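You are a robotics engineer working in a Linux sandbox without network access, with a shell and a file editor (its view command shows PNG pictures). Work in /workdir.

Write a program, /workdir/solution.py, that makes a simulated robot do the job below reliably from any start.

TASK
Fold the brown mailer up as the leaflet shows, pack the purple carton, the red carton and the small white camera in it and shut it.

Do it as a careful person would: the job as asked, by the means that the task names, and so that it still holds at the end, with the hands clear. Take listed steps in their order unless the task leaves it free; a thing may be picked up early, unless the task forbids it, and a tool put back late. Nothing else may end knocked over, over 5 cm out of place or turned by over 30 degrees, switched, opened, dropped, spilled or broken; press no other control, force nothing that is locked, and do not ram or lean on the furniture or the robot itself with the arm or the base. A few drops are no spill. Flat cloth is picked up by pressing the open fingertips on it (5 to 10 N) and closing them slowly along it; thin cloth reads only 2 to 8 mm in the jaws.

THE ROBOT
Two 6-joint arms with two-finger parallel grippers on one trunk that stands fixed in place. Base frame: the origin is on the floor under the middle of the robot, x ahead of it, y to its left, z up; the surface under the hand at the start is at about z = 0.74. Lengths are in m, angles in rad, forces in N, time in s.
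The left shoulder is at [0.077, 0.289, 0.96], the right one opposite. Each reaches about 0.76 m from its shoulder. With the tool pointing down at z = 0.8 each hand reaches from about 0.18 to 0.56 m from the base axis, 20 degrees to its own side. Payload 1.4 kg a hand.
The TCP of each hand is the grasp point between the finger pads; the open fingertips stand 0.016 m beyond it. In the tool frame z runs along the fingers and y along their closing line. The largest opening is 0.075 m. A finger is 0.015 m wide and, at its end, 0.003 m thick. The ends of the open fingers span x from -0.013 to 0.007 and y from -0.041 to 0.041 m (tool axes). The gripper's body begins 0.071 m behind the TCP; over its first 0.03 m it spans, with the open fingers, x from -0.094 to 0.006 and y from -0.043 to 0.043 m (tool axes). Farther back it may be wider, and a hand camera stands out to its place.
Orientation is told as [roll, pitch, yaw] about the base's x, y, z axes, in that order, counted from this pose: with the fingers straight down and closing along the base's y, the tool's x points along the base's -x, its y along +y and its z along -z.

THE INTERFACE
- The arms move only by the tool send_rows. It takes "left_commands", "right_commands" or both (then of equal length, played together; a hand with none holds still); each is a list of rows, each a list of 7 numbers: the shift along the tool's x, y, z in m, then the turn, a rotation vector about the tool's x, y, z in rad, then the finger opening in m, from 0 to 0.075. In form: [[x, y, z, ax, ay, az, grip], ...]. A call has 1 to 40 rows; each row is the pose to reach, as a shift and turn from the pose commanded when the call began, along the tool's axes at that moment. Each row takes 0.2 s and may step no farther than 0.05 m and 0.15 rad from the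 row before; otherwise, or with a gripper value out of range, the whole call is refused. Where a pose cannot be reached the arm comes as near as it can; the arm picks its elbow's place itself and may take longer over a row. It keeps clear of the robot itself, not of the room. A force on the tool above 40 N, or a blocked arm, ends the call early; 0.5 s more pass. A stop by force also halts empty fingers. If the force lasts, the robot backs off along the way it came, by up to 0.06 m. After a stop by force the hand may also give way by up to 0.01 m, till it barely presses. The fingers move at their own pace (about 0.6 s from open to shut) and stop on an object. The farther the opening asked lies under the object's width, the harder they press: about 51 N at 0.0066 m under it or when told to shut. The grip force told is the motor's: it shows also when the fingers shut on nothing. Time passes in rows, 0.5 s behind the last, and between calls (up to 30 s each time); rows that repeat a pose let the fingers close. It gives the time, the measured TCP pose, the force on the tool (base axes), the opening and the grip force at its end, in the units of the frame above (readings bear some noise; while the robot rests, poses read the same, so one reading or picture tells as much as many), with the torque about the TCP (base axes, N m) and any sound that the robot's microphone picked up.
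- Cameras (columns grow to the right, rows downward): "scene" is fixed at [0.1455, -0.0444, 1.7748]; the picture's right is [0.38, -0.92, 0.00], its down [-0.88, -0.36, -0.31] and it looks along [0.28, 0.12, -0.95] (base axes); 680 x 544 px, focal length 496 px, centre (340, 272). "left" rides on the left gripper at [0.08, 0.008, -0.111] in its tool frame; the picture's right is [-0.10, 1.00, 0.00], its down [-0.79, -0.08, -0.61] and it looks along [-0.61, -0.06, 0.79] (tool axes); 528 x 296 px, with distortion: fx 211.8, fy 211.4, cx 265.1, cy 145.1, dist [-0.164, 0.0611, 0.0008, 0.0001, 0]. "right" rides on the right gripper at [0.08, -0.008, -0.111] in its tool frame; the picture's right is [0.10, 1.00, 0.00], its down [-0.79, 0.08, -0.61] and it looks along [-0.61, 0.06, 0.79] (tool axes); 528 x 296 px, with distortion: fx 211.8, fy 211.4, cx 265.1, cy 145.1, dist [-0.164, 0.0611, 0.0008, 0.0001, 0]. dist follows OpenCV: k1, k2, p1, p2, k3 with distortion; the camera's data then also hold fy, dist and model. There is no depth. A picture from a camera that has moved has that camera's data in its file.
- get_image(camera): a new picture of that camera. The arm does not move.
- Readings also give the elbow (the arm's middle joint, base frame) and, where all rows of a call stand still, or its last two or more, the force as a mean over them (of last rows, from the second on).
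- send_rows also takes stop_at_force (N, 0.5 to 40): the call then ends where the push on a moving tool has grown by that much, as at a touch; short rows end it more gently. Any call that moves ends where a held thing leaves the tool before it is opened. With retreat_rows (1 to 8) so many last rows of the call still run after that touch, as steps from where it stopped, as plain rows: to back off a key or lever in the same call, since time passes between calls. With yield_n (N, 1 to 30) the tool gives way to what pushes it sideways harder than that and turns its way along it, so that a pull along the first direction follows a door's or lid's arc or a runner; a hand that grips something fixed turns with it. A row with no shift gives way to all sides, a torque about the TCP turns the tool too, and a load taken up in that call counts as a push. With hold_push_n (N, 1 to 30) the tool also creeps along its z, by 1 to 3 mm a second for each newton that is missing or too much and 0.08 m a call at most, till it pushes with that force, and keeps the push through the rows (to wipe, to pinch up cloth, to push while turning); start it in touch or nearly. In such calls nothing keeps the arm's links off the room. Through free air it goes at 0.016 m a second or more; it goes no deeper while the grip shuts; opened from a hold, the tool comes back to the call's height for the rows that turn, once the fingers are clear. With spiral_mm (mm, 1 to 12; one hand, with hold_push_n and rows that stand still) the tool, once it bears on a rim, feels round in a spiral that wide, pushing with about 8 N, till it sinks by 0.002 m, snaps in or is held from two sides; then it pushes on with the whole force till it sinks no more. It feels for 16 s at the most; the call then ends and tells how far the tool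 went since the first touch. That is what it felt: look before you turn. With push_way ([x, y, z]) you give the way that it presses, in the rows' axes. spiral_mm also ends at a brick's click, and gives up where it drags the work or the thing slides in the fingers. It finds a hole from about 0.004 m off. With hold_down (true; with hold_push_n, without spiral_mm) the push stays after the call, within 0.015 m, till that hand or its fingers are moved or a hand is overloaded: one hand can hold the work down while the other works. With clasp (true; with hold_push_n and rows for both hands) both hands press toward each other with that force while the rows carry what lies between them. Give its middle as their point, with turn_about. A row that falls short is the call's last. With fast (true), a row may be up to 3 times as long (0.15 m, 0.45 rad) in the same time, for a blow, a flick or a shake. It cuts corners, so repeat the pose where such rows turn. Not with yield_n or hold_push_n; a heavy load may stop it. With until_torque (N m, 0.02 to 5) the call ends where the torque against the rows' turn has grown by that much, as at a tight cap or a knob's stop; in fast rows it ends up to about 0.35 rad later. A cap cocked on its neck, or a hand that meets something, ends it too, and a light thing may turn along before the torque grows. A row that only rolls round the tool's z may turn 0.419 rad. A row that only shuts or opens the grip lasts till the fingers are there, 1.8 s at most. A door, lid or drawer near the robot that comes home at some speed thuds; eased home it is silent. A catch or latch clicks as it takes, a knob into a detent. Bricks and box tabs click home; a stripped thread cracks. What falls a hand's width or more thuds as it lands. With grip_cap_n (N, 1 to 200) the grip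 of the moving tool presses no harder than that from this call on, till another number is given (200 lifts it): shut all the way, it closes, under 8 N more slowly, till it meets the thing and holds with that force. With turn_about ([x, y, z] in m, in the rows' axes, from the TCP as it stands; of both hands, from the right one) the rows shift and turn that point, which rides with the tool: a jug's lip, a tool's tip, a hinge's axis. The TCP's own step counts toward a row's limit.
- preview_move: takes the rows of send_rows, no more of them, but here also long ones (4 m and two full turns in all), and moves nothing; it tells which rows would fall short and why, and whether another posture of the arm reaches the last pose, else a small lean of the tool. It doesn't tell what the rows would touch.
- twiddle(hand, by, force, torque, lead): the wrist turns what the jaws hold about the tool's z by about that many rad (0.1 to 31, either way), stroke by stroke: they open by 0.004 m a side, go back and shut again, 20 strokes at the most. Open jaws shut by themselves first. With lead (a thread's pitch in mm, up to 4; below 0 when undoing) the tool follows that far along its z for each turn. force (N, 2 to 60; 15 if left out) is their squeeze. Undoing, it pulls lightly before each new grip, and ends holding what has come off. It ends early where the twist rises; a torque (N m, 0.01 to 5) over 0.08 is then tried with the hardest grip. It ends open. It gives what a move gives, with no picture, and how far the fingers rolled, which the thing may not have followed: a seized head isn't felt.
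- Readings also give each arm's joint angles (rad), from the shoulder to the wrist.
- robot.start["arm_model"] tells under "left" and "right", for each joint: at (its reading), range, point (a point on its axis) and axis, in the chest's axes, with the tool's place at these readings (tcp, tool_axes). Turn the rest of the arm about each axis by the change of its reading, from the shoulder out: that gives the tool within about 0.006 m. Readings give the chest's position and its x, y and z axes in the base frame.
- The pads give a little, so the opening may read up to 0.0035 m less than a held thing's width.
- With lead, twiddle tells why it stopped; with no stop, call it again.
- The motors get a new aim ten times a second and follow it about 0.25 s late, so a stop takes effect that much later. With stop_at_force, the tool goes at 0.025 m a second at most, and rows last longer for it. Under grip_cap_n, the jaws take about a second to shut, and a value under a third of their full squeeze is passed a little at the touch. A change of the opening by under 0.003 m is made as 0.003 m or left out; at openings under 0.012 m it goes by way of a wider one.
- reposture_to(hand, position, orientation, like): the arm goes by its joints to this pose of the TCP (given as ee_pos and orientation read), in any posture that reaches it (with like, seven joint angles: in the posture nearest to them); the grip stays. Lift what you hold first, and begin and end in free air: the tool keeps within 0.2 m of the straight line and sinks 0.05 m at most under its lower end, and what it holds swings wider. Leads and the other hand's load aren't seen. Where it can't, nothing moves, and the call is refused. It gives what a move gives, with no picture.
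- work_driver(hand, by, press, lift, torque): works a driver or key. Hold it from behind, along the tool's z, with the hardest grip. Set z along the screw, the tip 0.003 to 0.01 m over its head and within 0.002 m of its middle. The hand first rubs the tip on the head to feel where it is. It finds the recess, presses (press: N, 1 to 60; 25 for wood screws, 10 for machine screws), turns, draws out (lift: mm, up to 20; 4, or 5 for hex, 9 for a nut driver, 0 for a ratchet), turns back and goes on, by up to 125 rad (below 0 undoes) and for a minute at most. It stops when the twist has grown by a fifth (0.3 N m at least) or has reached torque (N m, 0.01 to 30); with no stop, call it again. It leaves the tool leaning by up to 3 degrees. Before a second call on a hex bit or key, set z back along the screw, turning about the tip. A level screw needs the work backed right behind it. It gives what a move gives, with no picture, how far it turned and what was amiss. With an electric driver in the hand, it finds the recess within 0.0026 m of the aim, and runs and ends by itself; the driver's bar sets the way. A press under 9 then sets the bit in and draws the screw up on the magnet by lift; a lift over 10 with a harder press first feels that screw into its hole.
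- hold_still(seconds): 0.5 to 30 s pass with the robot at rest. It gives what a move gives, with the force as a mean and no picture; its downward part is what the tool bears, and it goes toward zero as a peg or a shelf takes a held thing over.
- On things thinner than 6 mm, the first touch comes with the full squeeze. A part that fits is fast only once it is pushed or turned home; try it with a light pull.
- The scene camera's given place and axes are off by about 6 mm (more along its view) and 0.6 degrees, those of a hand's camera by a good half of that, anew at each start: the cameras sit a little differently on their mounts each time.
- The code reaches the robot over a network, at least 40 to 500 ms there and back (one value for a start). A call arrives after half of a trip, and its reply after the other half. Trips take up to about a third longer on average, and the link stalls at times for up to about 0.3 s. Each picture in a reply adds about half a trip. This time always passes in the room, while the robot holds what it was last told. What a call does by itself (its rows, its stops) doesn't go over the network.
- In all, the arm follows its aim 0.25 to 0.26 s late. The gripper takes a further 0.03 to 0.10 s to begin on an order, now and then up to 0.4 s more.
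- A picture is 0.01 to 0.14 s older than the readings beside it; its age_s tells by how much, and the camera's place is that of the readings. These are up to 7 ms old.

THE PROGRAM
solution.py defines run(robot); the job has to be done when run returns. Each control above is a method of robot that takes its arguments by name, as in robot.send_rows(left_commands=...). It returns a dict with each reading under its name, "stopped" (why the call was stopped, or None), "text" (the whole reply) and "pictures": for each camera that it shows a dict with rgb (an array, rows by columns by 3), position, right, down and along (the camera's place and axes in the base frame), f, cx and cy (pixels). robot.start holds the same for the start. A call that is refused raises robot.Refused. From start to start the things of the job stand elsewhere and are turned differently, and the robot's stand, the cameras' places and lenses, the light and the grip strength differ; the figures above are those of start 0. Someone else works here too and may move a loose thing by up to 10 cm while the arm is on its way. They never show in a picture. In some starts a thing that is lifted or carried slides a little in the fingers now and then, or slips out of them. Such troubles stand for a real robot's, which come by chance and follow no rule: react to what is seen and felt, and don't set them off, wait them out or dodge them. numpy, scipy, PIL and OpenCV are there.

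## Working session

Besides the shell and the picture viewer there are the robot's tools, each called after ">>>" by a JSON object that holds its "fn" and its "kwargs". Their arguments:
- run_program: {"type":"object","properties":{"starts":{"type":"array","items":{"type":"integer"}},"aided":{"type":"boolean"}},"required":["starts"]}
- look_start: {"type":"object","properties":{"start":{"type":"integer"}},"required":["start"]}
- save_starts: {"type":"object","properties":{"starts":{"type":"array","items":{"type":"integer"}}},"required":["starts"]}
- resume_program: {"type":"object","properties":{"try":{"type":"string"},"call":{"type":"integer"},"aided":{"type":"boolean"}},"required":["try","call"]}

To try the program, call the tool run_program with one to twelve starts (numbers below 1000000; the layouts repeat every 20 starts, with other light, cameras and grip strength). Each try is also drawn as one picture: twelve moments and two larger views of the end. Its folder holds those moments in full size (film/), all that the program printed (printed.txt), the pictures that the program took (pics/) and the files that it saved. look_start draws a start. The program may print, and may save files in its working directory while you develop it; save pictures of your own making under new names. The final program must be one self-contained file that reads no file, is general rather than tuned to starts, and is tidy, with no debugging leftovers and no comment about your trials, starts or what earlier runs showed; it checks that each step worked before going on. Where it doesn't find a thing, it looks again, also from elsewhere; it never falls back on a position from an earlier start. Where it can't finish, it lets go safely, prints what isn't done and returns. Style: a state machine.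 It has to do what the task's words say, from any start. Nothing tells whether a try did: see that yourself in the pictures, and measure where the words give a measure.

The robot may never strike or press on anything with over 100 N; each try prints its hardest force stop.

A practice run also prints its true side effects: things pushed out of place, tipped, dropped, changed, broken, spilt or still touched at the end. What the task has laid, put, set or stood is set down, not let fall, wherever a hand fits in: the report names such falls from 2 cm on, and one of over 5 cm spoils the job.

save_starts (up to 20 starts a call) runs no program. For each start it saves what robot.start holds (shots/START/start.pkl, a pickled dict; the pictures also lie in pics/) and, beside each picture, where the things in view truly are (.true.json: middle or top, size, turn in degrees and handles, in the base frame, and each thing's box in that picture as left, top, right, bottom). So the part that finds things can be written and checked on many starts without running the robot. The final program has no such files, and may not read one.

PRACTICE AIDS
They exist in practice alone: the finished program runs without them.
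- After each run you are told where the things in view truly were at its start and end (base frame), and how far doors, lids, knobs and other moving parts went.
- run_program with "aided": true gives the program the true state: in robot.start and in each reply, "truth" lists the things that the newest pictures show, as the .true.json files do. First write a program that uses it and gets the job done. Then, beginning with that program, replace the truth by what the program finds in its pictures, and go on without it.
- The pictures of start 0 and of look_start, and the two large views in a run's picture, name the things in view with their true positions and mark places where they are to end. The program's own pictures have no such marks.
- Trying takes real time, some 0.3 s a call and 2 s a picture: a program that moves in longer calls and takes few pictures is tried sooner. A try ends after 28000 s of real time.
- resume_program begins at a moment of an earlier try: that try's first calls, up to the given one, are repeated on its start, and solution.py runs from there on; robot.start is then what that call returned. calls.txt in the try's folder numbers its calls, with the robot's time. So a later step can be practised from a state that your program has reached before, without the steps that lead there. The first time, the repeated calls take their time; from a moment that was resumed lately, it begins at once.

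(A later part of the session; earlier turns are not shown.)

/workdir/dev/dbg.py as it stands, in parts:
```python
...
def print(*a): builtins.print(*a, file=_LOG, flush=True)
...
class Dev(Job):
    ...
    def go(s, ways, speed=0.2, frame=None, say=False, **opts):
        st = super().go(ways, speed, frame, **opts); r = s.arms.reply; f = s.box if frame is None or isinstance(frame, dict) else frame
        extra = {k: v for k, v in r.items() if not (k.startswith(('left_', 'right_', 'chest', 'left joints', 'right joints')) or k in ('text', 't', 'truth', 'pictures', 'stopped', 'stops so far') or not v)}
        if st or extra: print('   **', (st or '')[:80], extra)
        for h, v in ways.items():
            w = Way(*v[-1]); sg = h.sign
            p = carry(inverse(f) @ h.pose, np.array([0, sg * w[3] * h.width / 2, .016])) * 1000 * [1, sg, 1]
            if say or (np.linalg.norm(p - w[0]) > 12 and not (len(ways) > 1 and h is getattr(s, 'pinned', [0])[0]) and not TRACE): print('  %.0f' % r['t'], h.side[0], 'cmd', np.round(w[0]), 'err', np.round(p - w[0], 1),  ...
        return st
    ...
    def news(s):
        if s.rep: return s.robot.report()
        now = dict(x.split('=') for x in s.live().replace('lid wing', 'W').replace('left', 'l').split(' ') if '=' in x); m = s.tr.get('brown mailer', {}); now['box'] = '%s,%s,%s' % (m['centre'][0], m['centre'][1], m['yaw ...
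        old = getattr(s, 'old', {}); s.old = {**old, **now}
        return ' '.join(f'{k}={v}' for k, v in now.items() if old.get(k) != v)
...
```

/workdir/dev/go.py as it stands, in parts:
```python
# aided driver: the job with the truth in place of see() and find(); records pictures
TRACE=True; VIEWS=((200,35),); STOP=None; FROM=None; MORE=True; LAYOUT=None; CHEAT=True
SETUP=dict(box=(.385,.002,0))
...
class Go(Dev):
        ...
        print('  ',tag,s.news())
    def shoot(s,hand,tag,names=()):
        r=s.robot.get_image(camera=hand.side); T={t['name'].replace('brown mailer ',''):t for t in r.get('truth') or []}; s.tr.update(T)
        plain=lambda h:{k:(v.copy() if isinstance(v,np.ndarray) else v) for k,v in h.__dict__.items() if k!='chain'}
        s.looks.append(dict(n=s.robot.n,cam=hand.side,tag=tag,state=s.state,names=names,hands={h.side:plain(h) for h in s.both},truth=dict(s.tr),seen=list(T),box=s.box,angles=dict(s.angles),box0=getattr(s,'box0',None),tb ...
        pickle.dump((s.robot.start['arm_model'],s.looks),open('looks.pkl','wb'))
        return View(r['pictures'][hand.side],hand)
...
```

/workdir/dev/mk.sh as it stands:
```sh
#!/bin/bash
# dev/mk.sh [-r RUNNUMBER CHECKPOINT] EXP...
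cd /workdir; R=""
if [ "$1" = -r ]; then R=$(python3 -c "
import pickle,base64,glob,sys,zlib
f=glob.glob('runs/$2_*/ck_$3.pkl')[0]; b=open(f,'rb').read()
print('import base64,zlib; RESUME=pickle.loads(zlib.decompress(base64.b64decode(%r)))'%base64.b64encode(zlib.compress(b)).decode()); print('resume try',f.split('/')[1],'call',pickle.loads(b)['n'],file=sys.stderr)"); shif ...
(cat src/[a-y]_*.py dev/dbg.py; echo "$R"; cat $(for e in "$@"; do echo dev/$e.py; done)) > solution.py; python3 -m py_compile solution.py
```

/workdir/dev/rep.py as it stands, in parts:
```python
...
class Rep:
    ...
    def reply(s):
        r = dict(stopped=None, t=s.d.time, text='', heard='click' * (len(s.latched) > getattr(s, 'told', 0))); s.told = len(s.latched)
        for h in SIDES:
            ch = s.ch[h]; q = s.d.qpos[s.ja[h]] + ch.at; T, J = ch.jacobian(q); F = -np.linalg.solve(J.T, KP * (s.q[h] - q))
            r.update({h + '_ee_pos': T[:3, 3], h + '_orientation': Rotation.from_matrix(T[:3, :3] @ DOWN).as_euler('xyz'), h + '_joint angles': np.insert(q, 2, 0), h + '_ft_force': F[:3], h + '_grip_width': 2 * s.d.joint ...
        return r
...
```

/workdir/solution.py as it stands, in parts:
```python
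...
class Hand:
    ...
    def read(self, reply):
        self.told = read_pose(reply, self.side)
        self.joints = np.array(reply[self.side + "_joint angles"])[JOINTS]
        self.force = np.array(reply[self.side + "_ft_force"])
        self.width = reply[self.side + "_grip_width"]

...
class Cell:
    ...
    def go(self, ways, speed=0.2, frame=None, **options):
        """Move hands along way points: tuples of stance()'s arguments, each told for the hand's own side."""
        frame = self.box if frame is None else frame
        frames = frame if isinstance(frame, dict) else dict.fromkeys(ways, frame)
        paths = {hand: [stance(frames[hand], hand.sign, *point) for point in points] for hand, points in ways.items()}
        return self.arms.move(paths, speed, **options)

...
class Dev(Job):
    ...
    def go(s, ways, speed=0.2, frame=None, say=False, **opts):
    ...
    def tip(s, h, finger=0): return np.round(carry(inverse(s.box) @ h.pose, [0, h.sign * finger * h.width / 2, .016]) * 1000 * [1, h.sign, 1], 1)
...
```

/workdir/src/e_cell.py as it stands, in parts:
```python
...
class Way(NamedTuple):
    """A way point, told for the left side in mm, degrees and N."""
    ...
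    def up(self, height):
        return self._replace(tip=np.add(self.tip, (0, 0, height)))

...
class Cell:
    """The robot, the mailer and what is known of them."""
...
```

>>> {"fn": "run_program", "kwargs": {"starts": [1,12,15], "aided": true}}

```text
start 1: the program ran to its end; ended at 483 s after 266 calls; force stops 1, the hardest at 40 N; side effects: mailer is still touched; mailer left side is still touched; mailer left inner is still touched; mailer right front ear is still touched; mailer left roll is still touched; picture: runs/064_start1/film.png
truly, at the start (base frame, m): brown mailer middle [0.402, 0.128, 0.741], turned -86.0 degrees; purple carton middle [0.52, -0.095, 0.748], turned -90.0 degrees; brown mailer inside top [0.406, 0.128, 0.743], turned -86.0 degrees; red carton middle [0.621, -0.086, 0.748], turned -74.0 degrees; small white camera middle [0.539, 0.371, 0.754], turned -100.0 degrees; brown mailer left front ear middle [0.297, 0.248, 0.741], turned to -0.0 degrees (shut 90.0, open 0.0); brown mailer left outer wall middle [0.392, 0.267, 0.741], turned to 0.0 degrees (shut 90.0, open 0.0); brown mailer front wall middle [0.306, 0.121, 0.741], turned to 0.0 degrees (shut 90.0, open 0.0); brown mailer left wall top middle [0.389, 0.305, 0.741], turned to 0.0 degrees (shut 90.0, open 0.0); folded red t-shirt middle [0.353, -0.258, 0.771], turned -89.0 degrees; brown mailer left inner wall middle [0.386, 0.344, 0.741], turned to 0.0 degrees (shut 90.0, open 0.0); brown mailer left back ear middle [0.488, 0.262, 0.741], turned to 0.0 degrees (shut 90.0, open 0.0); folded yellow t-shirt middle [0.351, -0.255, 0.75], turned -91.0 degrees; brown mailer back wall middle [0.499, 0.135, 0.741], turned to -0.0 degrees (shut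 90.0, open 0.0); travel bottle middle [0.495, -0.286, 0.782], turned -90.0 degrees; brown mailer right front ear middle [0.316, -0.006, 0.741], turned to -0.0 degrees (shut 90.0, open 0.0)
truly, at the end (base frame, m): brown mailer middle [0.397, 0.132, 0.741], turned -87.0 degrees; purple carton middle [0.52, -0.095, 0.748], turned -90.0 degrees; brown mailer inside top [0.401, 0.133, 0.743], turned -87.0 degrees; red carton middle [0.621, -0.086, 0.748], turned -74.0 degrees; small white camera middle [0.539, 0.371, 0.754], turned -100.0 degrees; brown mailer left outer wall middle [0.391, 0.236, 0.777], turned to 89.6 degrees (shut 90.0, open 0.0); brown mailer left inner wall middle [0.391, 0.229, 0.777], turned to 89.8 degrees (shut 90.0, open 0.0); brown mailer left back ear middle [0.425, 0.234, 0.776], turned to 89.5 degrees (shut 90.0, open 0.0); brown mailer left front ear middle [0.356, 0.23, 0.777], turned to 89.5 degrees (shut 90.0, open 0.0); brown mailer right back ear middle [0.438, 0.028, 0.776], turned to 76.3 degrees (shut 90.0, open 0.0); brown mailer left wall top middle [0.391, 0.232, 0.812], turned to 90.7 degrees (shut 90.0, open 0.0); brown mailer right outer wall middle [0.406, -0.006, 0.749], turned to 12.2 degrees (shut 90.0, open 0.0); brown mailer right front ear middle [0.346, 0.056, 0.776], turned to 164.7 degrees (shut 90.0, open 0.0); brown mailer right wall top middle [0.408, -0.043, 0.757], turned to 0.3 degrees (shut 90.0, open 0.0); brown mailer back wall middle [0.459, 0.136, 0.777], turned to 89.7 degrees (shut 90.0, open 0.0); brown mailer front wall middle [0.335, 0.129, 0.777], turned to 88.2 degrees (shut 90.0, open 0.0)
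truly, parts that move: brown mailer left front ear turns from 90 (shut) to 0 (open) degrees: -0 at the start, -4.4 to 164.3 on the way, 89.5 at the end; brown mailer left outer wall turns from 90 (shut) to 0 (open) degrees: 0 at the start, 0 to 90.5 on the way, 89.6 at the end; brown mailer front wall turns from 90 (shut) to 0 (open) degrees: 0 at the start, 0 to 136.9 on the way, 88.2 at the end; brown mailer left wall top turns from 90 (shut) to 0 (open) degrees: 0 at the start, -0.2 to 90.7 on the way, 90.7 at the end; brown mailer left inner wall turns from 90 (shut) to 0 (open) degrees: 0 at the start, 0 to 108.6 on the way, 89.8 at the end; brown mailer left back ear turns from 90 (shut) to 0 (open) degrees: 0 at the start, 0 to 172 on the way, 89.5 at the end; brown mailer back wall turns from 90 (shut) to 0 (open) degrees: -0 at the start, -0 to 92.2 on the way, 89.7 at the end; brown mailer right front ear turns from 90 (shut) to 0 (open) degrees: -0 at the start, -4.4 to 165.1 on the way, 164.7 at the end
TROUBLE side_over the tabs of the right side do not click in

start 12: the program ran to its end; ended at 135 s after 110 calls; force stops 0; side effects: none; picture: runs/064_start12/film.png
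truly, at the start (base frame, m): brown mailer middle [0.276, 0.034, 0.741], turned -101.0 degrees; purple carton middle [0.47, -0.195, 0.748], turned -90.0 degrees; brown mailer inside top [0.28, 0.034, 0.743], turned -101.0 degrees; red carton middle [0.577, -0.168, 0.748], turned -112.0 degrees; small white camera middle [0.454, 0.241, 0.754], turned -90.0 degrees; brown mailer left wall top middle [0.31, 0.209, 0.741], turned to 0.0 degrees (shut 90.0, open 0.0); brown mailer left outer wall middle [0.303, 0.171, 0.741], turned to 0.0 degrees (shut 90.0, open 0.0); brown mailer left inner wall middle [0.317, 0.246, 0.741], turned to 0.0 degrees (shut 90.0, open 0.0); brown mailer left back ear middle [0.394, 0.141, 0.741], turned to 0.0 degrees (shut 90.0, open 0.0); folded red t-shirt middle [0.303, -0.358, 0.771], turned -89.0 degrees; travel bottle middle [0.445, -0.386, 0.782], turned -90.0 degrees; folded yellow t-shirt middle [0.301, -0.355, 0.75], turned -91.0 degrees; brown mailer left lid wing middle [0.488, 0.113, 0.741], turned to 0.0 degrees (shut 90.0, open 0.0); brown mailer back wall middle [0.371, 0.016, 0.741], turned to -0.0 degrees (shut 90.0, open 0.0); travel bottle middle [0.503, -0.386, 0.782], turned -65.0 degrees; travel bottle middle [0.445, -0.328, 0.782], turned -65.0 degrees
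truly, at the end (base frame, m): brown mailer middle [0.401, 0.027, 0.741], turned -102.0 degrees; purple carton middle [0.47, -0.197, 0.748], turned -90.0 degrees; brown mailer inside top [0.405, 0.026, 0.743], turned -102.0 degrees; red carton middle [0.621, -0.187, 0.748], turned -123.0 degrees; small white camera middle [0.533, 0.231, 0.754], turned -99.0 degrees; brown mailer right back ear middle [0.468, -0.117, 0.742], turned to 0.2 degrees (shut 90.0, open 0.0); brown mailer left back ear middle [0.52, 0.133, 0.742], turned to 0.1 degrees (shut 90.0, open 0.0); brown mailer right outer wall middle [0.372, -0.109, 0.742], turned to 0.0 degrees (shut 90.0, open 0.0); brown mailer left outer wall middle [0.429, 0.163, 0.742], turned to 0.0 degrees (shut 90.0, open 0.0); brown mailer back wall middle [0.496, 0.007, 0.742], turned to 0.0 degrees (shut 90.0, open 0.0); brown mailer right wall top middle [0.364, -0.147, 0.742], turned to -0.0 degrees (shut 90.0, open 0.0); brown mailer left wall top middle [0.437, 0.201, 0.742], turned to 0.1 degrees (shut 90.0, open 0.0); brown mailer right inner wall middle [0.356, -0.184, 0.742], turned to 0.0 degrees (shut 90.0, open 0.0); brown mailer right front ear middle [0.281, -0.078, 0.742], turned to 0.0 degrees (shut 90.0, open 0.0); brown mailer left inner wall middle [0.445, 0.239, 0.742], turned to 0.0 degrees (shut 90.0, open 0.0); brown mailer right lid wing middle [0.565, -0.128, 0.742], turned to 0.2 degrees (shut 90.0, open 0.0)
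truly, parts that move: brown mailer left wall top turns from 90 (shut) to 0 (open) degrees: 0 at the start, 0 to 0.1 on the way, 0.1 at the end; brown mailer left outer wall turns from 90 (shut) to 0 (open) degrees: 0 at the start, 0 to 0 on the way, 0 at the end; brown mailer left inner wall turns from 90 (shut) to 0 (open) degrees: 0 at the start, 0 to 0 on the way, 0 at the end; brown mailer left back ear turns from 90 (shut) to 0 (open) degrees: 0 at the start, 0 to 0.1 on the way, 0.1 at the end; brown mailer left lid wing turns from 90 (shut) to 0 (open) degrees: 0 at the start, 0 to 0.1 on the way, 0 at the end; brown mailer back wall turns from 90 (shut) to 0 (open) degrees: -0 at the start, -0 to -0 on the way, 0 at the end; brown mailer right back ear turns from 90 (shut) to 0 (open) degrees: 0 at the start, 0 to 0.2 on the way, 0.2 at the end; brown mailer right outer wall turns from 90 (shut) to 0 (open) degrees: 0 at the start, 0 to 0 on the way, 0 at the end
TROUBLE square four attempts to None have failed

start 15: the program ran to its end; ended at 363 s after 235 calls; force stops 1, the hardest at 40 N; side effects: mailer left back ear is still touched; picture: runs/064_start15/film.png
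truly, at the start (base frame, m): brown mailer middle [0.322, 0.05, 0.741], turned -83.0 degrees; purple carton middle [0.524, -0.128, 0.748], turned -77.0 degrees; brown mailer inside top [0.326, 0.051, 0.743], turned -83.0 degrees; red carton middle [0.654, -0.136, 0.748], turned -81.0 degrees; small white camera middle [0.489, 0.3, 0.754], turned -80.0 degrees; brown mailer right inner wall middle [0.348, -0.164, 0.741], turned to 0.0 degrees (shut 90.0, open 0.0); brown mailer right wall top middle [0.344, -0.126, 0.741], turned to 0.0 degrees (shut 90.0, open 0.0); brown mailer left outer wall middle [0.306, 0.189, 0.741], turned to 0.0 degrees (shut 90.0, open 0.0); brown mailer left back ear middle [0.402, 0.189, 0.741], turned to 0.0 degrees (shut 90.0, open 0.0); brown mailer left wall top middle [0.301, 0.227, 0.741], turned to 0.0 degrees (shut 90.0, open 0.0); brown mailer right outer wall middle [0.339, -0.088, 0.741], turned to 0.0 degrees (shut 90.0, open 0.0); travel bottle middle [0.495, -0.22, 0.782], turned -115.0 degrees; brown mailer left inner wall middle [0.297, 0.265, 0.741], turned to 0.0 degrees (shut 90.0, open 0.0); folded red t-shirt middle [0.353, -0.308, 0.771], turned -89.0 degrees; brown mailer right back ear middle [0.433, -0.065, 0.741], turned to 0.0 degrees (shut 90.0, open 0.0); folded yellow t-shirt middle [0.351, -0.305, 0.75], turned -91.0 degrees
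truly, at the end (base frame, m): brown mailer middle [0.338, 0.106, 0.742], turned -100.0 degrees; purple carton middle [0.524, -0.151, 0.748], turned -81.0 degrees; brown mailer inside top [0.342, 0.105, 0.743], turned -100.0 degrees; red carton middle [0.654, -0.136, 0.748], turned -81.0 degrees; small white camera middle [0.489, 0.3, 0.754], turned -80.0 degrees; brown mailer left back ear middle [0.435, 0.189, 0.781], turned to 92.0 degrees (shut 90.0, open 0.0); brown mailer left outer wall middle [0.363, 0.243, 0.742], turned to 0.1 degrees (shut 90.0, open 0.0); brown mailer left front ear middle [0.315, 0.211, 0.781], turned to 91.5 degrees (shut 90.0, open 0.0); brown mailer left wall top middle [0.37, 0.281, 0.742], turned to -0.3 degrees (shut 90.0, open 0.0); brown mailer back wall middle [0.43, 0.089, 0.757], turned to 26.2 degrees (shut 90.0, open 0.0); brown mailer right front ear middle [0.279, 0.013, 0.781], turned to 85.3 degrees (shut 90.0, open 0.0); brown mailer left lid wing middle [0.536, 0.19, 0.799], turned to 0.1 degrees (shut 90.0, open 0.0); brown mailer left inner wall middle [0.377, 0.317, 0.75], turned to 14.7 degrees (shut 90.0, open 0.0); brown mailer front wall middle [0.27, 0.118, 0.776], turned to 77.7 degrees (shut 90.0, open 0.0); brown mailer right outer wall middle [0.313, -0.031, 0.742], turned to 0.0 degrees (shut 90.0, open 0.0); brown mailer right wall top middle [0.306, -0.069, 0.742], turned to -0.3 degrees (shut 90.0, open 0.0)
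truly, parts that move: brown mailer right inner wall turns from 90 (shut) to 0 (open) degrees: 0 at the start, 0 to 35.6 on the way, 13.6 at the end; brown mailer right wall top turns from 90 (shut) to 0 (open) degrees: 0 at the start, -0.6 to 0.4 on the way, -0.3 at the end; brown mailer left outer wall turns from 90 (shut) to 0 (open) degrees: 0 at the start, 0 to 0.1 on the way, 0.1 at the end; brown mailer left back ear turns from 90 (shut) to 0 (open) degrees: 0 at the start, 0 to 172 on the way, 92 at the end; brown mailer left wall top turns from 90 (shut) to 0 (open) degrees: 0 at the start, -0.4 to 0.3 on the way, -0.3 at the end; brown mailer right outer wall turns from 90 (shut) to 0 (open) degrees: 0 at the start, 0 to 1.4 on the way, 0 at the end; brown mailer left inner wall turns from 90 (shut) to 0 (open) degrees: 0 at the start, 0 to 37.9 on the way, 14.7 at the end; brown mailer right back ear turns from 90 (shut) to 0 (open) degrees: 0 at the start, 0 to 172 on the way, 86.1 at the end
TROUBLE back_wall the back wall has slipped out of the fingers
```

```bash
cd /workdir; cat > dev/s.sh <<'E'
#!/bin/bash
# compact summary of the last N runs
cd /workdir; for d in $(ls -d runs/* | tail -${1:-1}); do echo "== $d"; grep -E '^CK|see |TROUBLE|DONE|\*\*|box \[|belief|free|misfit' $d/out.txt | sed -E 's/^CK ([a-z_0-9]*) ([0-9]*) t=.*/\1@\2/; s/ +/ /g; s/ see (left|right) \{([^}]*)\}.*/(\2)/; s/(left|right) //g; s/'"'"'//g' | cut -c1-${2:-130} | paste -sd' '; done
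E
chmod +x dev/s.sh; dev/s.sh 3
```

```text
== runs/064_start1
locate_@0  . free 279.0 301.0  box [0.4062 0.1266] 4.814072684467071 true [0.402, 0.128, 0.741] 4.0 place [0.385 0.1156] 0.0 square_@8 survey_@24  . misfit 1.7 off 7.9  belief err [0.5151 0.1787 0.1537] crease_side_r@45 (inner: 16) front_wall_r@60 (front: 78) front_ear_r@88 (front ear: 92) make_room_r@98 back_ear_r@102 (back ear: 99) change_hands_r@123 () crease_side_l@129 (inner: 16) front_ear_l@144 (front ear: 92) make_room_l@155 back_ear_l@157 (back ear: 99) back_wall_l@178 (back: 92) clamp_r@197  ** stopped in row 3 (hand): the force on the tool passed its limit at 40 N (t {stopped in row 3 (hand): the force on the tool pas (front: 87, back: 92, front ear: 92, back ear: 99) side_up_l@212 side_over_l@221  ** hand out of reach, approached as far as the arm can: row 2 (row 2: the arm {hand out of reach, approached as far as the arm ca  ** hand out of reach, approached as far as the arm can: row 2 (row 2: the arm {hand out of reach, approached as far as the arm ca () side_up_r@239  ** hand out of reach, approached as far as the arm can: row 2 (row 2: the arm {hand out of reach, approached as far as the arm ca  ** hand out of reach, approached as far as the arm can: row 2 (row 2: the arm {hand out of reach, approached as far as the arm ca  ** hand out of reach, approached as far as the arm can: row 2 (row 2: the arm {hand out of reach, approached as far as the arm ca  ** hand out of reach, approached as far as the arm can: row 2 (row 2: the arm {hand out of reach, approached as far as the arm ca  ** hand out of reach, approached as far as the arm can: row 2 (row 2: the arm {hand out of reach, approached as far as the arm ca  ** hand out of reach, approached as far as the arm can: row 2 (row 2: the arm {hand out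 of reach, approached as far as the arm ca side_over_r@248  ** hand out of reach, approached as far as the arm can: row 2 (row 2: the arm {hand out of reach, approached as far as the arm ca  ** hand out of reach, approached as far as the arm can: row 3 (row 3: the arm {hand out of reach, approached as far as the arm ca  ** hand out of reach, approached as far as the arm can: row 2 (row 2: the arm {hand out of reach, approached as far as the arm ca  ** hand out of reach, approached as far as the arm can: row 2 (row 2: the arm {hand out of reach, approached as far as the arm ca  ** hand out of reach, approached as far as the arm can: row 2 (row 2: the arm {hand out of reach, approached as far as the arm ca  ** hand out of reach, approached as far as the arm can: row 2 (row 2: the arm {hand out of reach, approached as far as the arm ca  ** hand out of reach, approached as far as the arm can: row 2 (row 2: the arm {hand out of reach, approached as far as the arm ca  ** hand out of reach, approached as far as the arm can: row 2 (row 2: the arm {hand out of reach, approached as far as the arm ca  ** hand out of reach, approached as far as the arm can: row 1 (row 1: the arm {hand out of reach, approached as far as the arm ca TROUBLE side_over the tabs of the side do not click in 
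== runs/064_start12
locate_@0  . free 277.0 307.0  box [0.2824 0.0295] -12.061220210079474 true [0.276, 0.034, 0.741] -11.0 place [0.4045 0.0145] -12.999999999999998 square_@8 survey_@20  . misfit 2.7 off 38.2 square_1@38 survey_1@48  . misfit 22.0 off 14.7 survey_2@66  . misfit 18.3 off 14.5 survey_3@84  . misfit 2.4 off 14.4 square_2@102 TROUBLE square four attempts to None have failed box=0.401,0.027,-102.0
== runs/064_start15
locate_@0  . free 309.0 275.0  box [0.3358 0.049 ] 6.088721603980012 true [0.322, 0.05, 0.741] 7.0 place [0.385 0.066] 0.0 square_@8 survey_@20  . misfit 2.3 off 19.7 square_1@38 survey_1@52  . misfit 2.3 off 5.2  belief err [11.9282 -5.3643 -0.5197] crease_side_r@73 (inner: 14) front_wall_r@88 (front: 78) front_ear_r@121 (front ear: 92) make_room_r@131 make_room_r1@136 back_ear_r@140 (back ear: 99) change_hands_r@161 () crease_side_l@167 (inner: 15) front_ear_l@182 (front ear: 92) make_room_l@192 back_ear_l@194 (back ear: 99) back_wall_l@215  ** stopped in row 8 (hand): the force on the tool passed its limit at 40 N (t {stopped in row 8 (hand): the force on the tool pas (back: 26) TROUBLE back_wall the back wall has slipped out of the fingers 
```

```bash
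cd /workdir && sed -i 's/grep -E .^CK|see/sed -E "s\/\\{.(stopped|hand out).*\/\/" $d\/out.txt | uniq | grep -E '"'"'^CK|see/; s/ \$d\/out.txt | sed -E .s\/^CK/ | sed -E '"'"'s\/^CK/' dev/s.sh; sed -i "s/if st or extra: print('   \*\*', (st or '')\[:80\], extra)/if st or 'heard' in extra: print('   **', (st or '').replace('hand out of reach, approached as far as the arm can', 'REACH').replace('the force on the tool passed its limit', 'FORCE')[:150], extra.get('heard', ''))/" dev/dbg.py
awk '/CK back_wall/{p=1} p' runs/064_start15/out.txt | cut -c1-170 | head -14; echo; grep -m2 -o "'hand out of reach.*" runs/064_start1/out.txt | cut -c1-260;  awk '/CK clamp/{p=1} p' runs/064_start1/out.txt | grep -v '\*\*' | cut -c1-140 | sed -n '2,9p;24,31p'; echo; grep -E 'sight' runs/064_start12/out.txt | awk '{printf "%s%s ",substr($3,1,1),$4}'
```

```text
CK back_wall_l 215 t=325
   ** stopped in row 8 (right hand): the force on the tool passed its limit at 40 N (t {'stopped in row 8 (right hand)': 'the force on the tool passed its limit at 40 N (
    gripped err [-0.4 -0.9 -0.8] x0.0 w18.2 F0 lBE=116 router=1 front=92 rBE=86 box=0.378,0.105,-91.0
    20.0 err [-11.6   6.8  -5.3] x-1.1 w2.1 F-3 lBE=93 front=78 back=3 box=0.373,0.09,-90.0
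    50.0 err [ -7.   13.3 -11.6] x-2.0 w2.6 F-4 lBE=95 back=15 box=0.364,0.091,-85.0
    78.0 err [ 7.5  9.  -0.3] x-1.0 w5.2 F-0 lBE=90 back=27
    96.0 err [17.3  3.5 12.1] x1.2 w6.5 F13 lBE=94 back=30
    pressed err [21.6  1.6 11.9] x0.0 w7.0 F14 lBE=97 back=27
  see right {'back': 26} lBE=92 back=26 rFE=85 box=0.338,0.106,-100.0
TROUBLE back_wall the back wall has slipped out of the fingers 

    across err [ -5.2   5.5 -10.3] x0.0 w2.8 F2 rFE=89 lBE=76 rBE=88 lW=-2 front=79 box=0.389,0.132,-87.0
    down err [-8.9  6.2 -6.2] x0.0 w2.8 F10 rFE=88 front=81
    down err [-8.4  6.  -4.2] x0.0 w3.0 F2 lW=-1 box=0.391,0.132,-86.0
    down err [-8.6  6.7 -2.9] x0.0 w3.0 F16 lBE=75 box=0.39,0.132,-86.0
    hard err [-9.2  6.7 -3.8] x0.0 w2.2 F16 
  see left {'front': 87, 'back': 92, 'left front ear': 92, 'left back ear': 99} front=87 lBE=99 box=0.391,0.132,-86.0
CK side_up_l 212 t=373
    25.3 err [-5.6 -2.8 -1.2] x-0.0 w50.2 F-1 linner=19 top=2 louter=4 box=0.392,0.132,-86.0
    pressed err [-16.9   0.9  -7.4] x0.0 w14.6 F30 linner=104 top=71
    swept err [-16.2   2.8  -9.5] x0.0 w11.0 F29 linner=97 top=82 rBE=89 box=0.394,0.132,-87.0
    home err [-17.2   2.3 -10.5] x0.0 w13.6 F29 linner=94 top=86
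  see right {} linner=90 top=90 front=88 box=0.393,0.131,-88.0
CK side_up_r 239 t=418
    25.3 err [ -1.3  14.3 -21.9] x2.2 w60.0 F0 box=0.394,0.132,-88.0
    51.9 err [  0.6  20.  -42.8] x4.5 w49.2 F-0 rinner=20 top=3 router=2
    78.4 err [  3.   30.4 -47.7] x5.0 w39.2 F-0 rinner=39 top=13 router=9

l207 r193 l156 r155 l149 r160 l168 r185 l155 r175 l165 r226 l100 r132 l167 r176 l238 r229 l139 r142 l173 r208 l154 r190 l93 r229 l109 r119 l165 r193 l221 r222 l179 r193 l166 r184 l100 r228 l110 r130 l169 r180 l212 r235 l185 r188 l161 r184 l170 r221 l112 r126 l174 r186 l205 r234 l122 r142 
```

```bash
cd /workdir && grep -m1 '\*\* hand out' runs/064_start1/out.txt | cut -c150-420; grep -m1 '\*\* stopped' runs/064_start1/out.txt | cut -c100-330; awk '/CK back_wall/{p=1} p' runs/064_start1/out.txt | sed -n 2,8p | cut -c1-130; sed -n '216,222p' runs/064_start15/calls.txt | cut -c1-150; python3 - <<'E'
import cv2,glob,numpy as np
a=sorted(glob.glob('/workdir/runs/064_start15/film/*'))
print(len(a))
ims=[cv2.imread(f) for f in (a[-3],a[-1])]
cv2.imwrite('/workdir/tmp/a.png',np.hstack([cv2.resize(i,(560,420)) for i in ims]))
E
```

```text
 row 3 (right hand)': 'the force on the tool passed its limit at 40 N (the readings are from after the stop); the commanded pose is now the measured one'}
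    gripped err [-3.   0.6 -3.2] x0.0 w2.0 F1 lBE=91 rBE=99 box=0.394,0.129,-88.0
    20.0 err [ 1.   1.6 -9.1] x0.8 w2.8 F-6 lBE=90 back=13 box=0.393,0.129,-87.0
    50.0 err [-5.9  5.  -8.4] x-0.0 w2.8 F-3 back=42 box=0.39,0.13,-86.0
    78.0 err [ 0.5  1.3 -0.7] x-0.0 w4.0 F1 lBE=82 back=59
    96.0 err [1.  2.4 4.6] x0.6 w3.6 F13 lBE=78 back=75
    pressed err [-13.7   5.6 -10.8] x0.0 w2.8 F12 lBE=75 back=92 lW=-3
  see right {'back': 92} 
216 327.9 s send_rows
217 329.8 s send_rows
218 332.5 s send_rows
219 333.6 s send_rows
220 335.6 s send_rows
221 337.6 s send_rows
222 339.0 s send_rows
12
```

View /workdir/tmp/a.png

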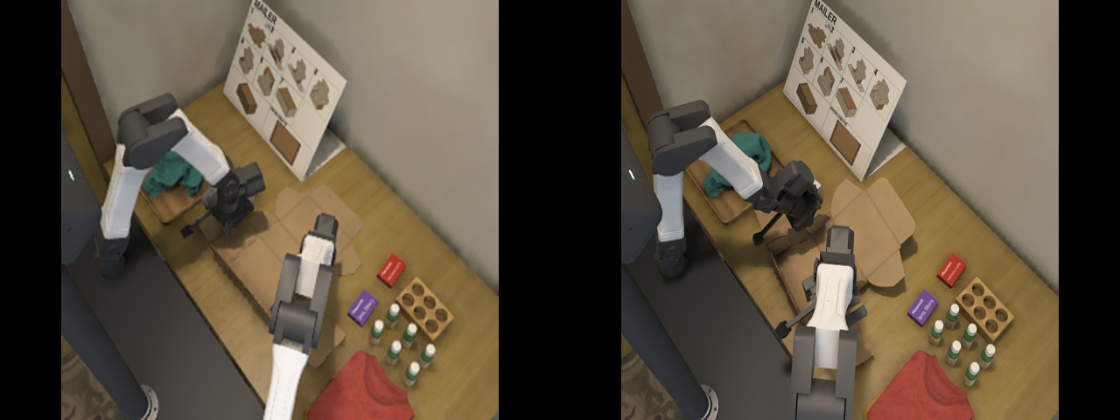

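```bash
cd /workdir && grep -m1 'out of reach' runs/064_start1/out.txt | sed 's/.*{//' | cut -c1-300; grep -n -B3 -m1 'out of reach' runs/064_start1/out.txt | head -3 | cut -c1-140;  grep -B3 -A1 -m1 '\*\* stopped' runs/064_start1/out.txt | cut -c1-110; sed -n '198,204p' runs/064_start1/calls.txt | paste -sd' '
python3 - <<'E'
p='/workdir/dev/go.py'; s=open(p).read()
s=s.replace("    def shoot(s","""    def go(s,ways,*a,**k):
        try: return Dev.go(s,ways,*a,**k)
        finally:
            m=[t for t in s.arms.reply.get('truth') or [] if t['name']=='brown mailer']
            if m:
                now=np.r_[np.array(m[0]['centre'][:2])*1000,m[0]['yaw']*2.]; old=getattr(s,'lastbox',now); s.lastbox=now
                if np.abs(now-old).max()>=5 and s.state not in ('square','move_out'): print('   >> box jumped',np.round(now-old),'call',s.robot.n,*[s.tip(h) for h in s.both])
    def shoot(s""")
open(p,'w').write(s)
E
dev/mk.sh -r 064_start15 back_wall_l go 2>&1 | tail -1; sed -i "s/glob.glob('runs\/\$2_\*\/ck/glob.glob('runs\/\$2*\/ck/" dev/mk.sh; dev/mk.sh -r 064_start15 back_wall_l go; sed -i "s/^TRACE=True; VIEWS=((200,35),); STOP=None/TRACE=True; VIEWS=((200,35),); STOP='clamp'/" solution.py
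```

```text
'left hand out of reach, approached as far as the arm can': "row 2 (row 2: the arm would meet the robot's body; short by 0.016 m and 0.052 rad)"}
121-   rolled* 
122-    pressed err [-16.9   0.9  -7.4] x0.0 w14.6 F30 linner=104 top=71
123-    swept err [-16.2   2.8  -9.5] x0.0 w11.0 F29 linner=97 top=82 rBE=89 box=0.394,0.132,-87.0
CK clamp_r 197 t=345
    across err [ -5.2   5.5 -10.3] x0.0 w2.8 F2 rFE=89 lBE=76 rBE=88 lW=-2 front=79 box=0.389,0.132,-87.0
    down err [-8.9  6.2 -6.2] x0.0 w2.8 F10 rFE=88 front=81
   ** stopped in row 3 (right hand): the force on the tool passed its limit at 40 N (t {'stopped in row 3 (rig
    down err [-8.4  6.  -4.2] x0.0 w3.0 F2 lW=-1 box=0.391,0.132,-86.0
198 348.1 s send_rows 199 349.1 s send_rows 200 352.7 s send_rows 201 354.1 s send_rows 202 355.6 s send_rows 203 357.4 s send_rows 204 358.6 s send_rows
IndexError: list index out of rangeresume try 064_start15 call 215
```

>>> {"fn": "resume_program", "kwargs": {"try": "064_start15", "call": 215, "aided": true}}

```text
start 15: the program ran to its end; ended at 362 s after 20 calls; force stops 0; side effects: mailer left front ear is still touched; picture: runs/065_start15/film.png
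truly, at the start (base frame, m): brown mailer middle [0.322, 0.05, 0.741], turned -83.0 degrees; purple carton middle [0.524, -0.128, 0.748], turned -77.0 degrees; brown mailer inside top [0.326, 0.051, 0.743], turned -83.0 degrees; red carton middle [0.654, -0.136, 0.748], turned -81.0 degrees; small white camera middle [0.489, 0.3, 0.754], turned -80.0 degrees; brown mailer right inner wall middle [0.348, -0.164, 0.741], turned to 0.0 degrees (shut 90.0, open 0.0); brown mailer right wall top middle [0.344, -0.126, 0.741], turned to 0.0 degrees (shut 90.0, open 0.0); brown mailer left outer wall middle [0.306, 0.189, 0.741], turned to 0.0 degrees (shut 90.0, open 0.0); brown mailer left back ear middle [0.402, 0.189, 0.741], turned to 0.0 degrees (shut 90.0, open 0.0); brown mailer left wall top middle [0.301, 0.227, 0.741], turned to 0.0 degrees (shut 90.0, open 0.0); brown mailer right outer wall middle [0.339, -0.088, 0.741], turned to 0.0 degrees (shut 90.0, open 0.0); travel bottle middle [0.495, -0.22, 0.782], turned -115.0 degrees; brown mailer left inner wall middle [0.297, 0.265, 0.741], turned to 0.0 degrees (shut 90.0, open 0.0); folded red t-shirt middle [0.353, -0.308, 0.771], turned -89.0 degrees; brown mailer right back ear middle [0.433, -0.065, 0.741], turned to 0.0 degrees (shut 90.0, open 0.0); folded yellow t-shirt middle [0.351, -0.305, 0.75], turned -91.0 degrees
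truly, at the end (base frame, m): brown mailer middle [0.379, 0.106, 0.744], turned -91.0 degrees; purple carton middle [0.524, -0.151, 0.748], turned -81.0 degrees; brown mailer inside top [0.383, 0.106, 0.745], turned -91.0 degrees; red carton middle [0.654, -0.136, 0.748], turned -81.0 degrees; small white camera middle [0.489, 0.3, 0.754], turned -80.0 degrees; brown mailer left front ear middle [0.327, 0.229, 0.779], turned to 37.8 degrees (shut 90.0, open 0.0); brown mailer left outer wall middle [0.381, 0.245, 0.742], turned to 1.2 degrees (shut 90.0, open 0.0); brown mailer left wall top middle [0.382, 0.284, 0.742], turned to -0.3 degrees (shut 90.0, open 0.0); brown mailer front wall middle [0.308, 0.108, 0.778], turned to 74.3 degrees (shut 90.0, open 0.0); brown mailer right front ear middle [0.332, 0.0, 0.786], turned to 73.2 degrees (shut 90.0, open 0.0); brown mailer left inner wall middle [0.383, 0.321, 0.75], turned to 14.8 degrees (shut 90.0, open 0.0); brown mailer left back ear middle [0.476, 0.2, 0.769], turned to 99.2 degrees (shut 90.0, open 0.0); brown mailer right outer wall middle [0.377, -0.033, 0.747], turned to 0.0 degrees (shut 90.0, open 0.0); brown mailer right wall top middle [0.377, -0.072, 0.748], turned to -0.0 degrees (shut 90.0, open 0.0); brown mailer right inner wall middle [0.376, -0.109, 0.757], turned to 13.9 degrees (shut 90.0, open 0.0); brown mailer back wall middle [0.476, 0.104, 0.744], turned to -0.0 degrees (shut 90.0, open 0.0)
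truly, parts that move: brown mailer right inner wall turns from 90 (shut) to 0 (open) degrees: 0 at the start, 0 to 35.6 on the way, 13.9 at the end; brown mailer right wall top turns from 90 (shut) to 0 (open) degrees: 0 at the start, -0.6 to 0.4 on the way, -0 at the end; brown mailer left outer wall turns from 90 (shut) to 0 (open) degrees: 0 at the start, 0 to 1.2 on the way, 1.2 at the end; brown mailer left back ear turns from 90 (shut) to 0 (open) degrees: 0 at the start, 0 to 172 on the way, 99.2 at the end; brown mailer left wall top turns from 90 (shut) to 0 (open) degrees: 0 at the start, -0.4 to 0.3 on the way, -0.3 at the end; brown mailer right outer wall turns from 90 (shut) to 0 (open) degrees: 0 at the start, 0 to 0.2 on the way, 0 at the end; brown mailer left inner wall turns from 90 (shut) to 0 (open) degrees: 0 at the start, 0 to 37.9 on the way, 14.8 at the end; brown mailer right back ear turns from 90 (shut) to 0 (open) degrees: 0 at the start, 0 to 172 on the way, 86.1 at the end
TROUBLE back_wall the back wall has slipped out of the fingers
```

```bash
cd /workdir && cut -c1-200 $(ls -d runs/* | tail -1)/out.txt | head -14
```

```text
CK back_wall_l 215 t=325
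    gripped err [ 2.  -0.7  1. ] x0.0 w24.2 F1 lBE=111 rFE=74 rBE=86 box=0.379,0.106,-91.0
    20.0 err [-22.3  -0.2  -0.9] x-1.5 w0.5 F-1 lBE=102
    50.0 err [-28.5   3.  -10.2] x-2.0 w0.5 F-2 lBE=99
    78.0 err [-36.9   6.8 -18.7] x-2.0 w0.5 F-0 lFE=89
    96.0 err [-36.7   8.8 -20.9] x-2.0 w0.5 F3 lFE=53 front=72
    pressed err [-39.3  16.2 -27. ] x0.0 w0.5 F8 lFE=40 front=74
  see right {'back': 0} lFE=38 louter=1 rFE=73
TROUBLE back_wall the back wall has slipped out of the fingers 
```

```bash
cd /workdir && grep -E '^CK|box=' runs/064_start15/out.txt | sed -E 's/^CK ([a-z_0-9]*).*/[\1]/; s/^ *([^ ]*).*box=(.*)/\1:\2/' | paste -sd' ' | cut -c1-1500; awk '/CK back_ear_l/{p=1} p' runs/064_start15/out.txt | cut -c1-130 | head -14
```

```text
[locate_] [square_] [survey_] [square_1] [survey_1] [crease_side_r] touch:0.372,0.069,-88.0 [front_wall_r] [front_ear_r] [make_room_r] [make_room_r1] [back_ear_r] [change_hands_r] see:0.374,0.076,-87.0 [crease_side_l] [front_ear_l] ear*:0.374,0.076,-88.0 [make_room_l] [back_ear_l] edge:0.375,0.076,-88.0 [back_wall_l] gripped:0.378,0.105,-91.0 20.0:0.373,0.09,-90.0 50.0:0.364,0.091,-85.0 see:0.338,0.106,-100.0
CK back_ear_l 194 t=297
    edge err [-1.1  0.7  1.6] x0.0 w50.2 F6 box=0.375,0.076,-88.0
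    lifted err [-1.3  3.6 -8.3] x0.0 w49.9 F1 lBE=22
    26.4 err [ 0.6  3.4 -1.1] x0.4 w49.9 F-2 lBE=10
    55.1 err [3.1 4.9 3.6] x0.7 w41.6 F-2 lBE=48
    83.8 err [ 1.6 -9.7  5.1] x-0.8 w29.9 F-0 lBE=98
    112.5 err [-1.4 -5.   0.6] x-1.5 w21.1 F2 lBE=119
    141.3 err [-0.9 -3.5 -1.3] x-2.0 w21.1 F2 lBE=148
    170.0 err [-0.6 -0.6  1.8] x-1.7 w21.1 F5 lBE=172
   over* 
  see left {'left back ear': 99} 
CK back_wall_l 215 t=325
   ** stopped in row 8 (right hand): the force on the tool passed its limit at 40 N (t {'stopped in row 8 (right hand)': 'the forc
    gripped err [-0.4 -0.9 -0.8] x0.0 w18.2 F0 lBE=116 router=1 front=92 rBE=86 box=0.378,0.105,-91.0
```

```bash
cd /workdir && cat > dev/e32.py <<'E'
def run(robot):
    c=Go(robot); c.shoot(c.left,'x'); print('start',c.news()[-26:],c.tip(c.right))
    hand,hold=c.pinned; e=hold._replace(push=(0,0,0))
    for w in (hold,e,e.up(8),e.up(25),e.up(25),e.up(25),Way((12,60,70),(5,21,-25)),Way((5,70,110),(10,20,-50))):
        Cell.go(c,{hand:[w]},frame=c.pinned_at); print(round(c.arms.reply['t'],1),c.tip(hand),c.news())
    c.shoot(c.right,'x'); print(c.news())
E
dev/mk.sh -r 064_start15 back_wall_l go e32
```

```text
resume try 064_start15 call 215
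```

>>> {"fn": "resume_program", "kwargs": {"try": "064_start15", "call": 215, "aided": true}}

```text
start 15: the program ran to its end; ended at 337 s after 11 calls; force stops 0; side effects: none; picture: runs/066_start15/film.png
truly, at the start (base frame, m): brown mailer middle [0.322, 0.05, 0.741], turned -83.0 degrees; purple carton middle [0.524, -0.128, 0.748], turned -77.0 degrees; brown mailer inside top [0.326, 0.051, 0.743], turned -83.0 degrees; red carton middle [0.654, -0.136, 0.748], turned -81.0 degrees; small white camera middle [0.489, 0.3, 0.754], turned -80.0 degrees; brown mailer right inner wall middle [0.348, -0.164, 0.741], turned to 0.0 degrees (shut 90.0, open 0.0); brown mailer right wall top middle [0.344, -0.126, 0.741], turned to 0.0 degrees (shut 90.0, open 0.0); brown mailer left outer wall middle [0.306, 0.189, 0.741], turned to 0.0 degrees (shut 90.0, open 0.0); brown mailer left back ear middle [0.402, 0.189, 0.741], turned to 0.0 degrees (shut 90.0, open 0.0); brown mailer left wall top middle [0.301, 0.227, 0.741], turned to 0.0 degrees (shut 90.0, open 0.0); brown mailer right outer wall middle [0.339, -0.088, 0.741], turned to 0.0 degrees (shut 90.0, open 0.0); travel bottle middle [0.495, -0.22, 0.782], turned -115.0 degrees; brown mailer left inner wall middle [0.297, 0.265, 0.741], turned to 0.0 degrees (shut 90.0, open 0.0); folded red t-shirt middle [0.353, -0.308, 0.771], turned -89.0 degrees; brown mailer right back ear middle [0.433, -0.065, 0.741], turned to 0.0 degrees (shut 90.0, open 0.0); folded yellow t-shirt middle [0.351, -0.305, 0.75], turned -91.0 degrees
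truly, at the end (base frame, m): brown mailer middle [0.385, 0.102, 0.742], turned -93.0 degrees; purple carton middle [0.524, -0.151, 0.748], turned -81.0 degrees; brown mailer inside top [0.389, 0.102, 0.743], turned -93.0 degrees; red carton middle [0.654, -0.136, 0.748], turned -81.0 degrees; small white camera middle [0.489, 0.3, 0.754], turned -80.0 degrees; brown mailer right front ear middle [0.338, 0.005, 0.781], turned to 91.7 degrees (shut 90.0, open 0.0); brown mailer left front ear middle [0.349, 0.203, 0.781], turned to 92.0 degrees (shut 90.0, open 0.0); brown mailer right outer wall middle [0.378, -0.037, 0.742], turned to 0.0 degrees (shut 90.0, open 0.0); brown mailer right back ear middle [0.475, -0.002, 0.769], turned to 91.6 degrees (shut 90.0, open 0.0); brown mailer right wall top middle [0.376, -0.076, 0.742], turned to -0.0 degrees (shut 90.0, open 0.0); brown mailer right inner wall middle [0.374, -0.113, 0.75], turned to 13.9 degrees (shut 90.0, open 0.0); brown mailer front wall middle [0.316, 0.106, 0.776], turned to 78.1 degrees (shut 90.0, open 0.0); brown mailer left outer wall middle [0.393, 0.241, 0.742], turned to 0.0 degrees (shut 90.0, open 0.0); brown mailer left wall top middle [0.395, 0.279, 0.742], turned to -0.3 degrees (shut 90.0, open 0.0); brown mailer left inner wall middle [0.397, 0.317, 0.75], turned to 14.8 degrees (shut 90.0, open 0.0); brown mailer back wall middle [0.482, 0.097, 0.742], turned to -0.0 degrees (shut 90.0, open 0.0)
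truly, parts that move: brown mailer right inner wall turns from 90 (shut) to 0 (open) degrees: 0 at the start, 0 to 13.9 on the way, 13.9 at the end; brown mailer right wall top turns from 90 (shut) to 0 (open) degrees: 0 at the start, 0 to 0 on the way, -0 at the end; brown mailer left outer wall turns from 90 (shut) to 0 (open) degrees: 0 at the start, 0 to 0 on the way, 0 at the end; brown mailer left back ear turns from 90 (shut) to 0 (open) degrees: 0 at the start, 0 to 0 on the way, 0 at the end; brown mailer left wall top turns from 90 (shut) to 0 (open) degrees: 0 at the start, -0.3 to 0 on the way, -0.3 at the end; brown mailer right outer wall turns from 90 (shut) to 0 (open) degrees: 0 at the start, 0 to 0.2 on the way, 0 at the end; brown mailer left inner wall turns from 90 (shut) to 0 (open) degrees: 0 at the start, 0 to 14.8 on the way, 14.8 at the end; brown mailer right back ear turns from 90 (shut) to 0 (open) degrees: 0 at the start, 0 to 110.2 on the way, 91.6 at the end
```

```bash
cd /workdir && cut -c1-200 $(ls -d runs/* | tail -1)/out.txt | head -14
```

```text
start  [14.6 66.9 -0.2]
326.7 [14.6 66.9 -0.2] 
328.7 [17.8 59.3  7. ] rBE=109 box=0.378,0.081,-89.0
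329.7 [18.  59.7  9.9] rBE=101 box=0.382,0.091,-92.0
331.8 [15.5 57.1 27.3] rBE=92 box=0.385,0.102,-93.0
332.8 [16.3 56.6 27.4] 
333.7 [14.9 57.3 26.4] 
335.3 [ 9.3 67.3 69.2] 
336.8 [  1.9  77.9 108.8] 
```

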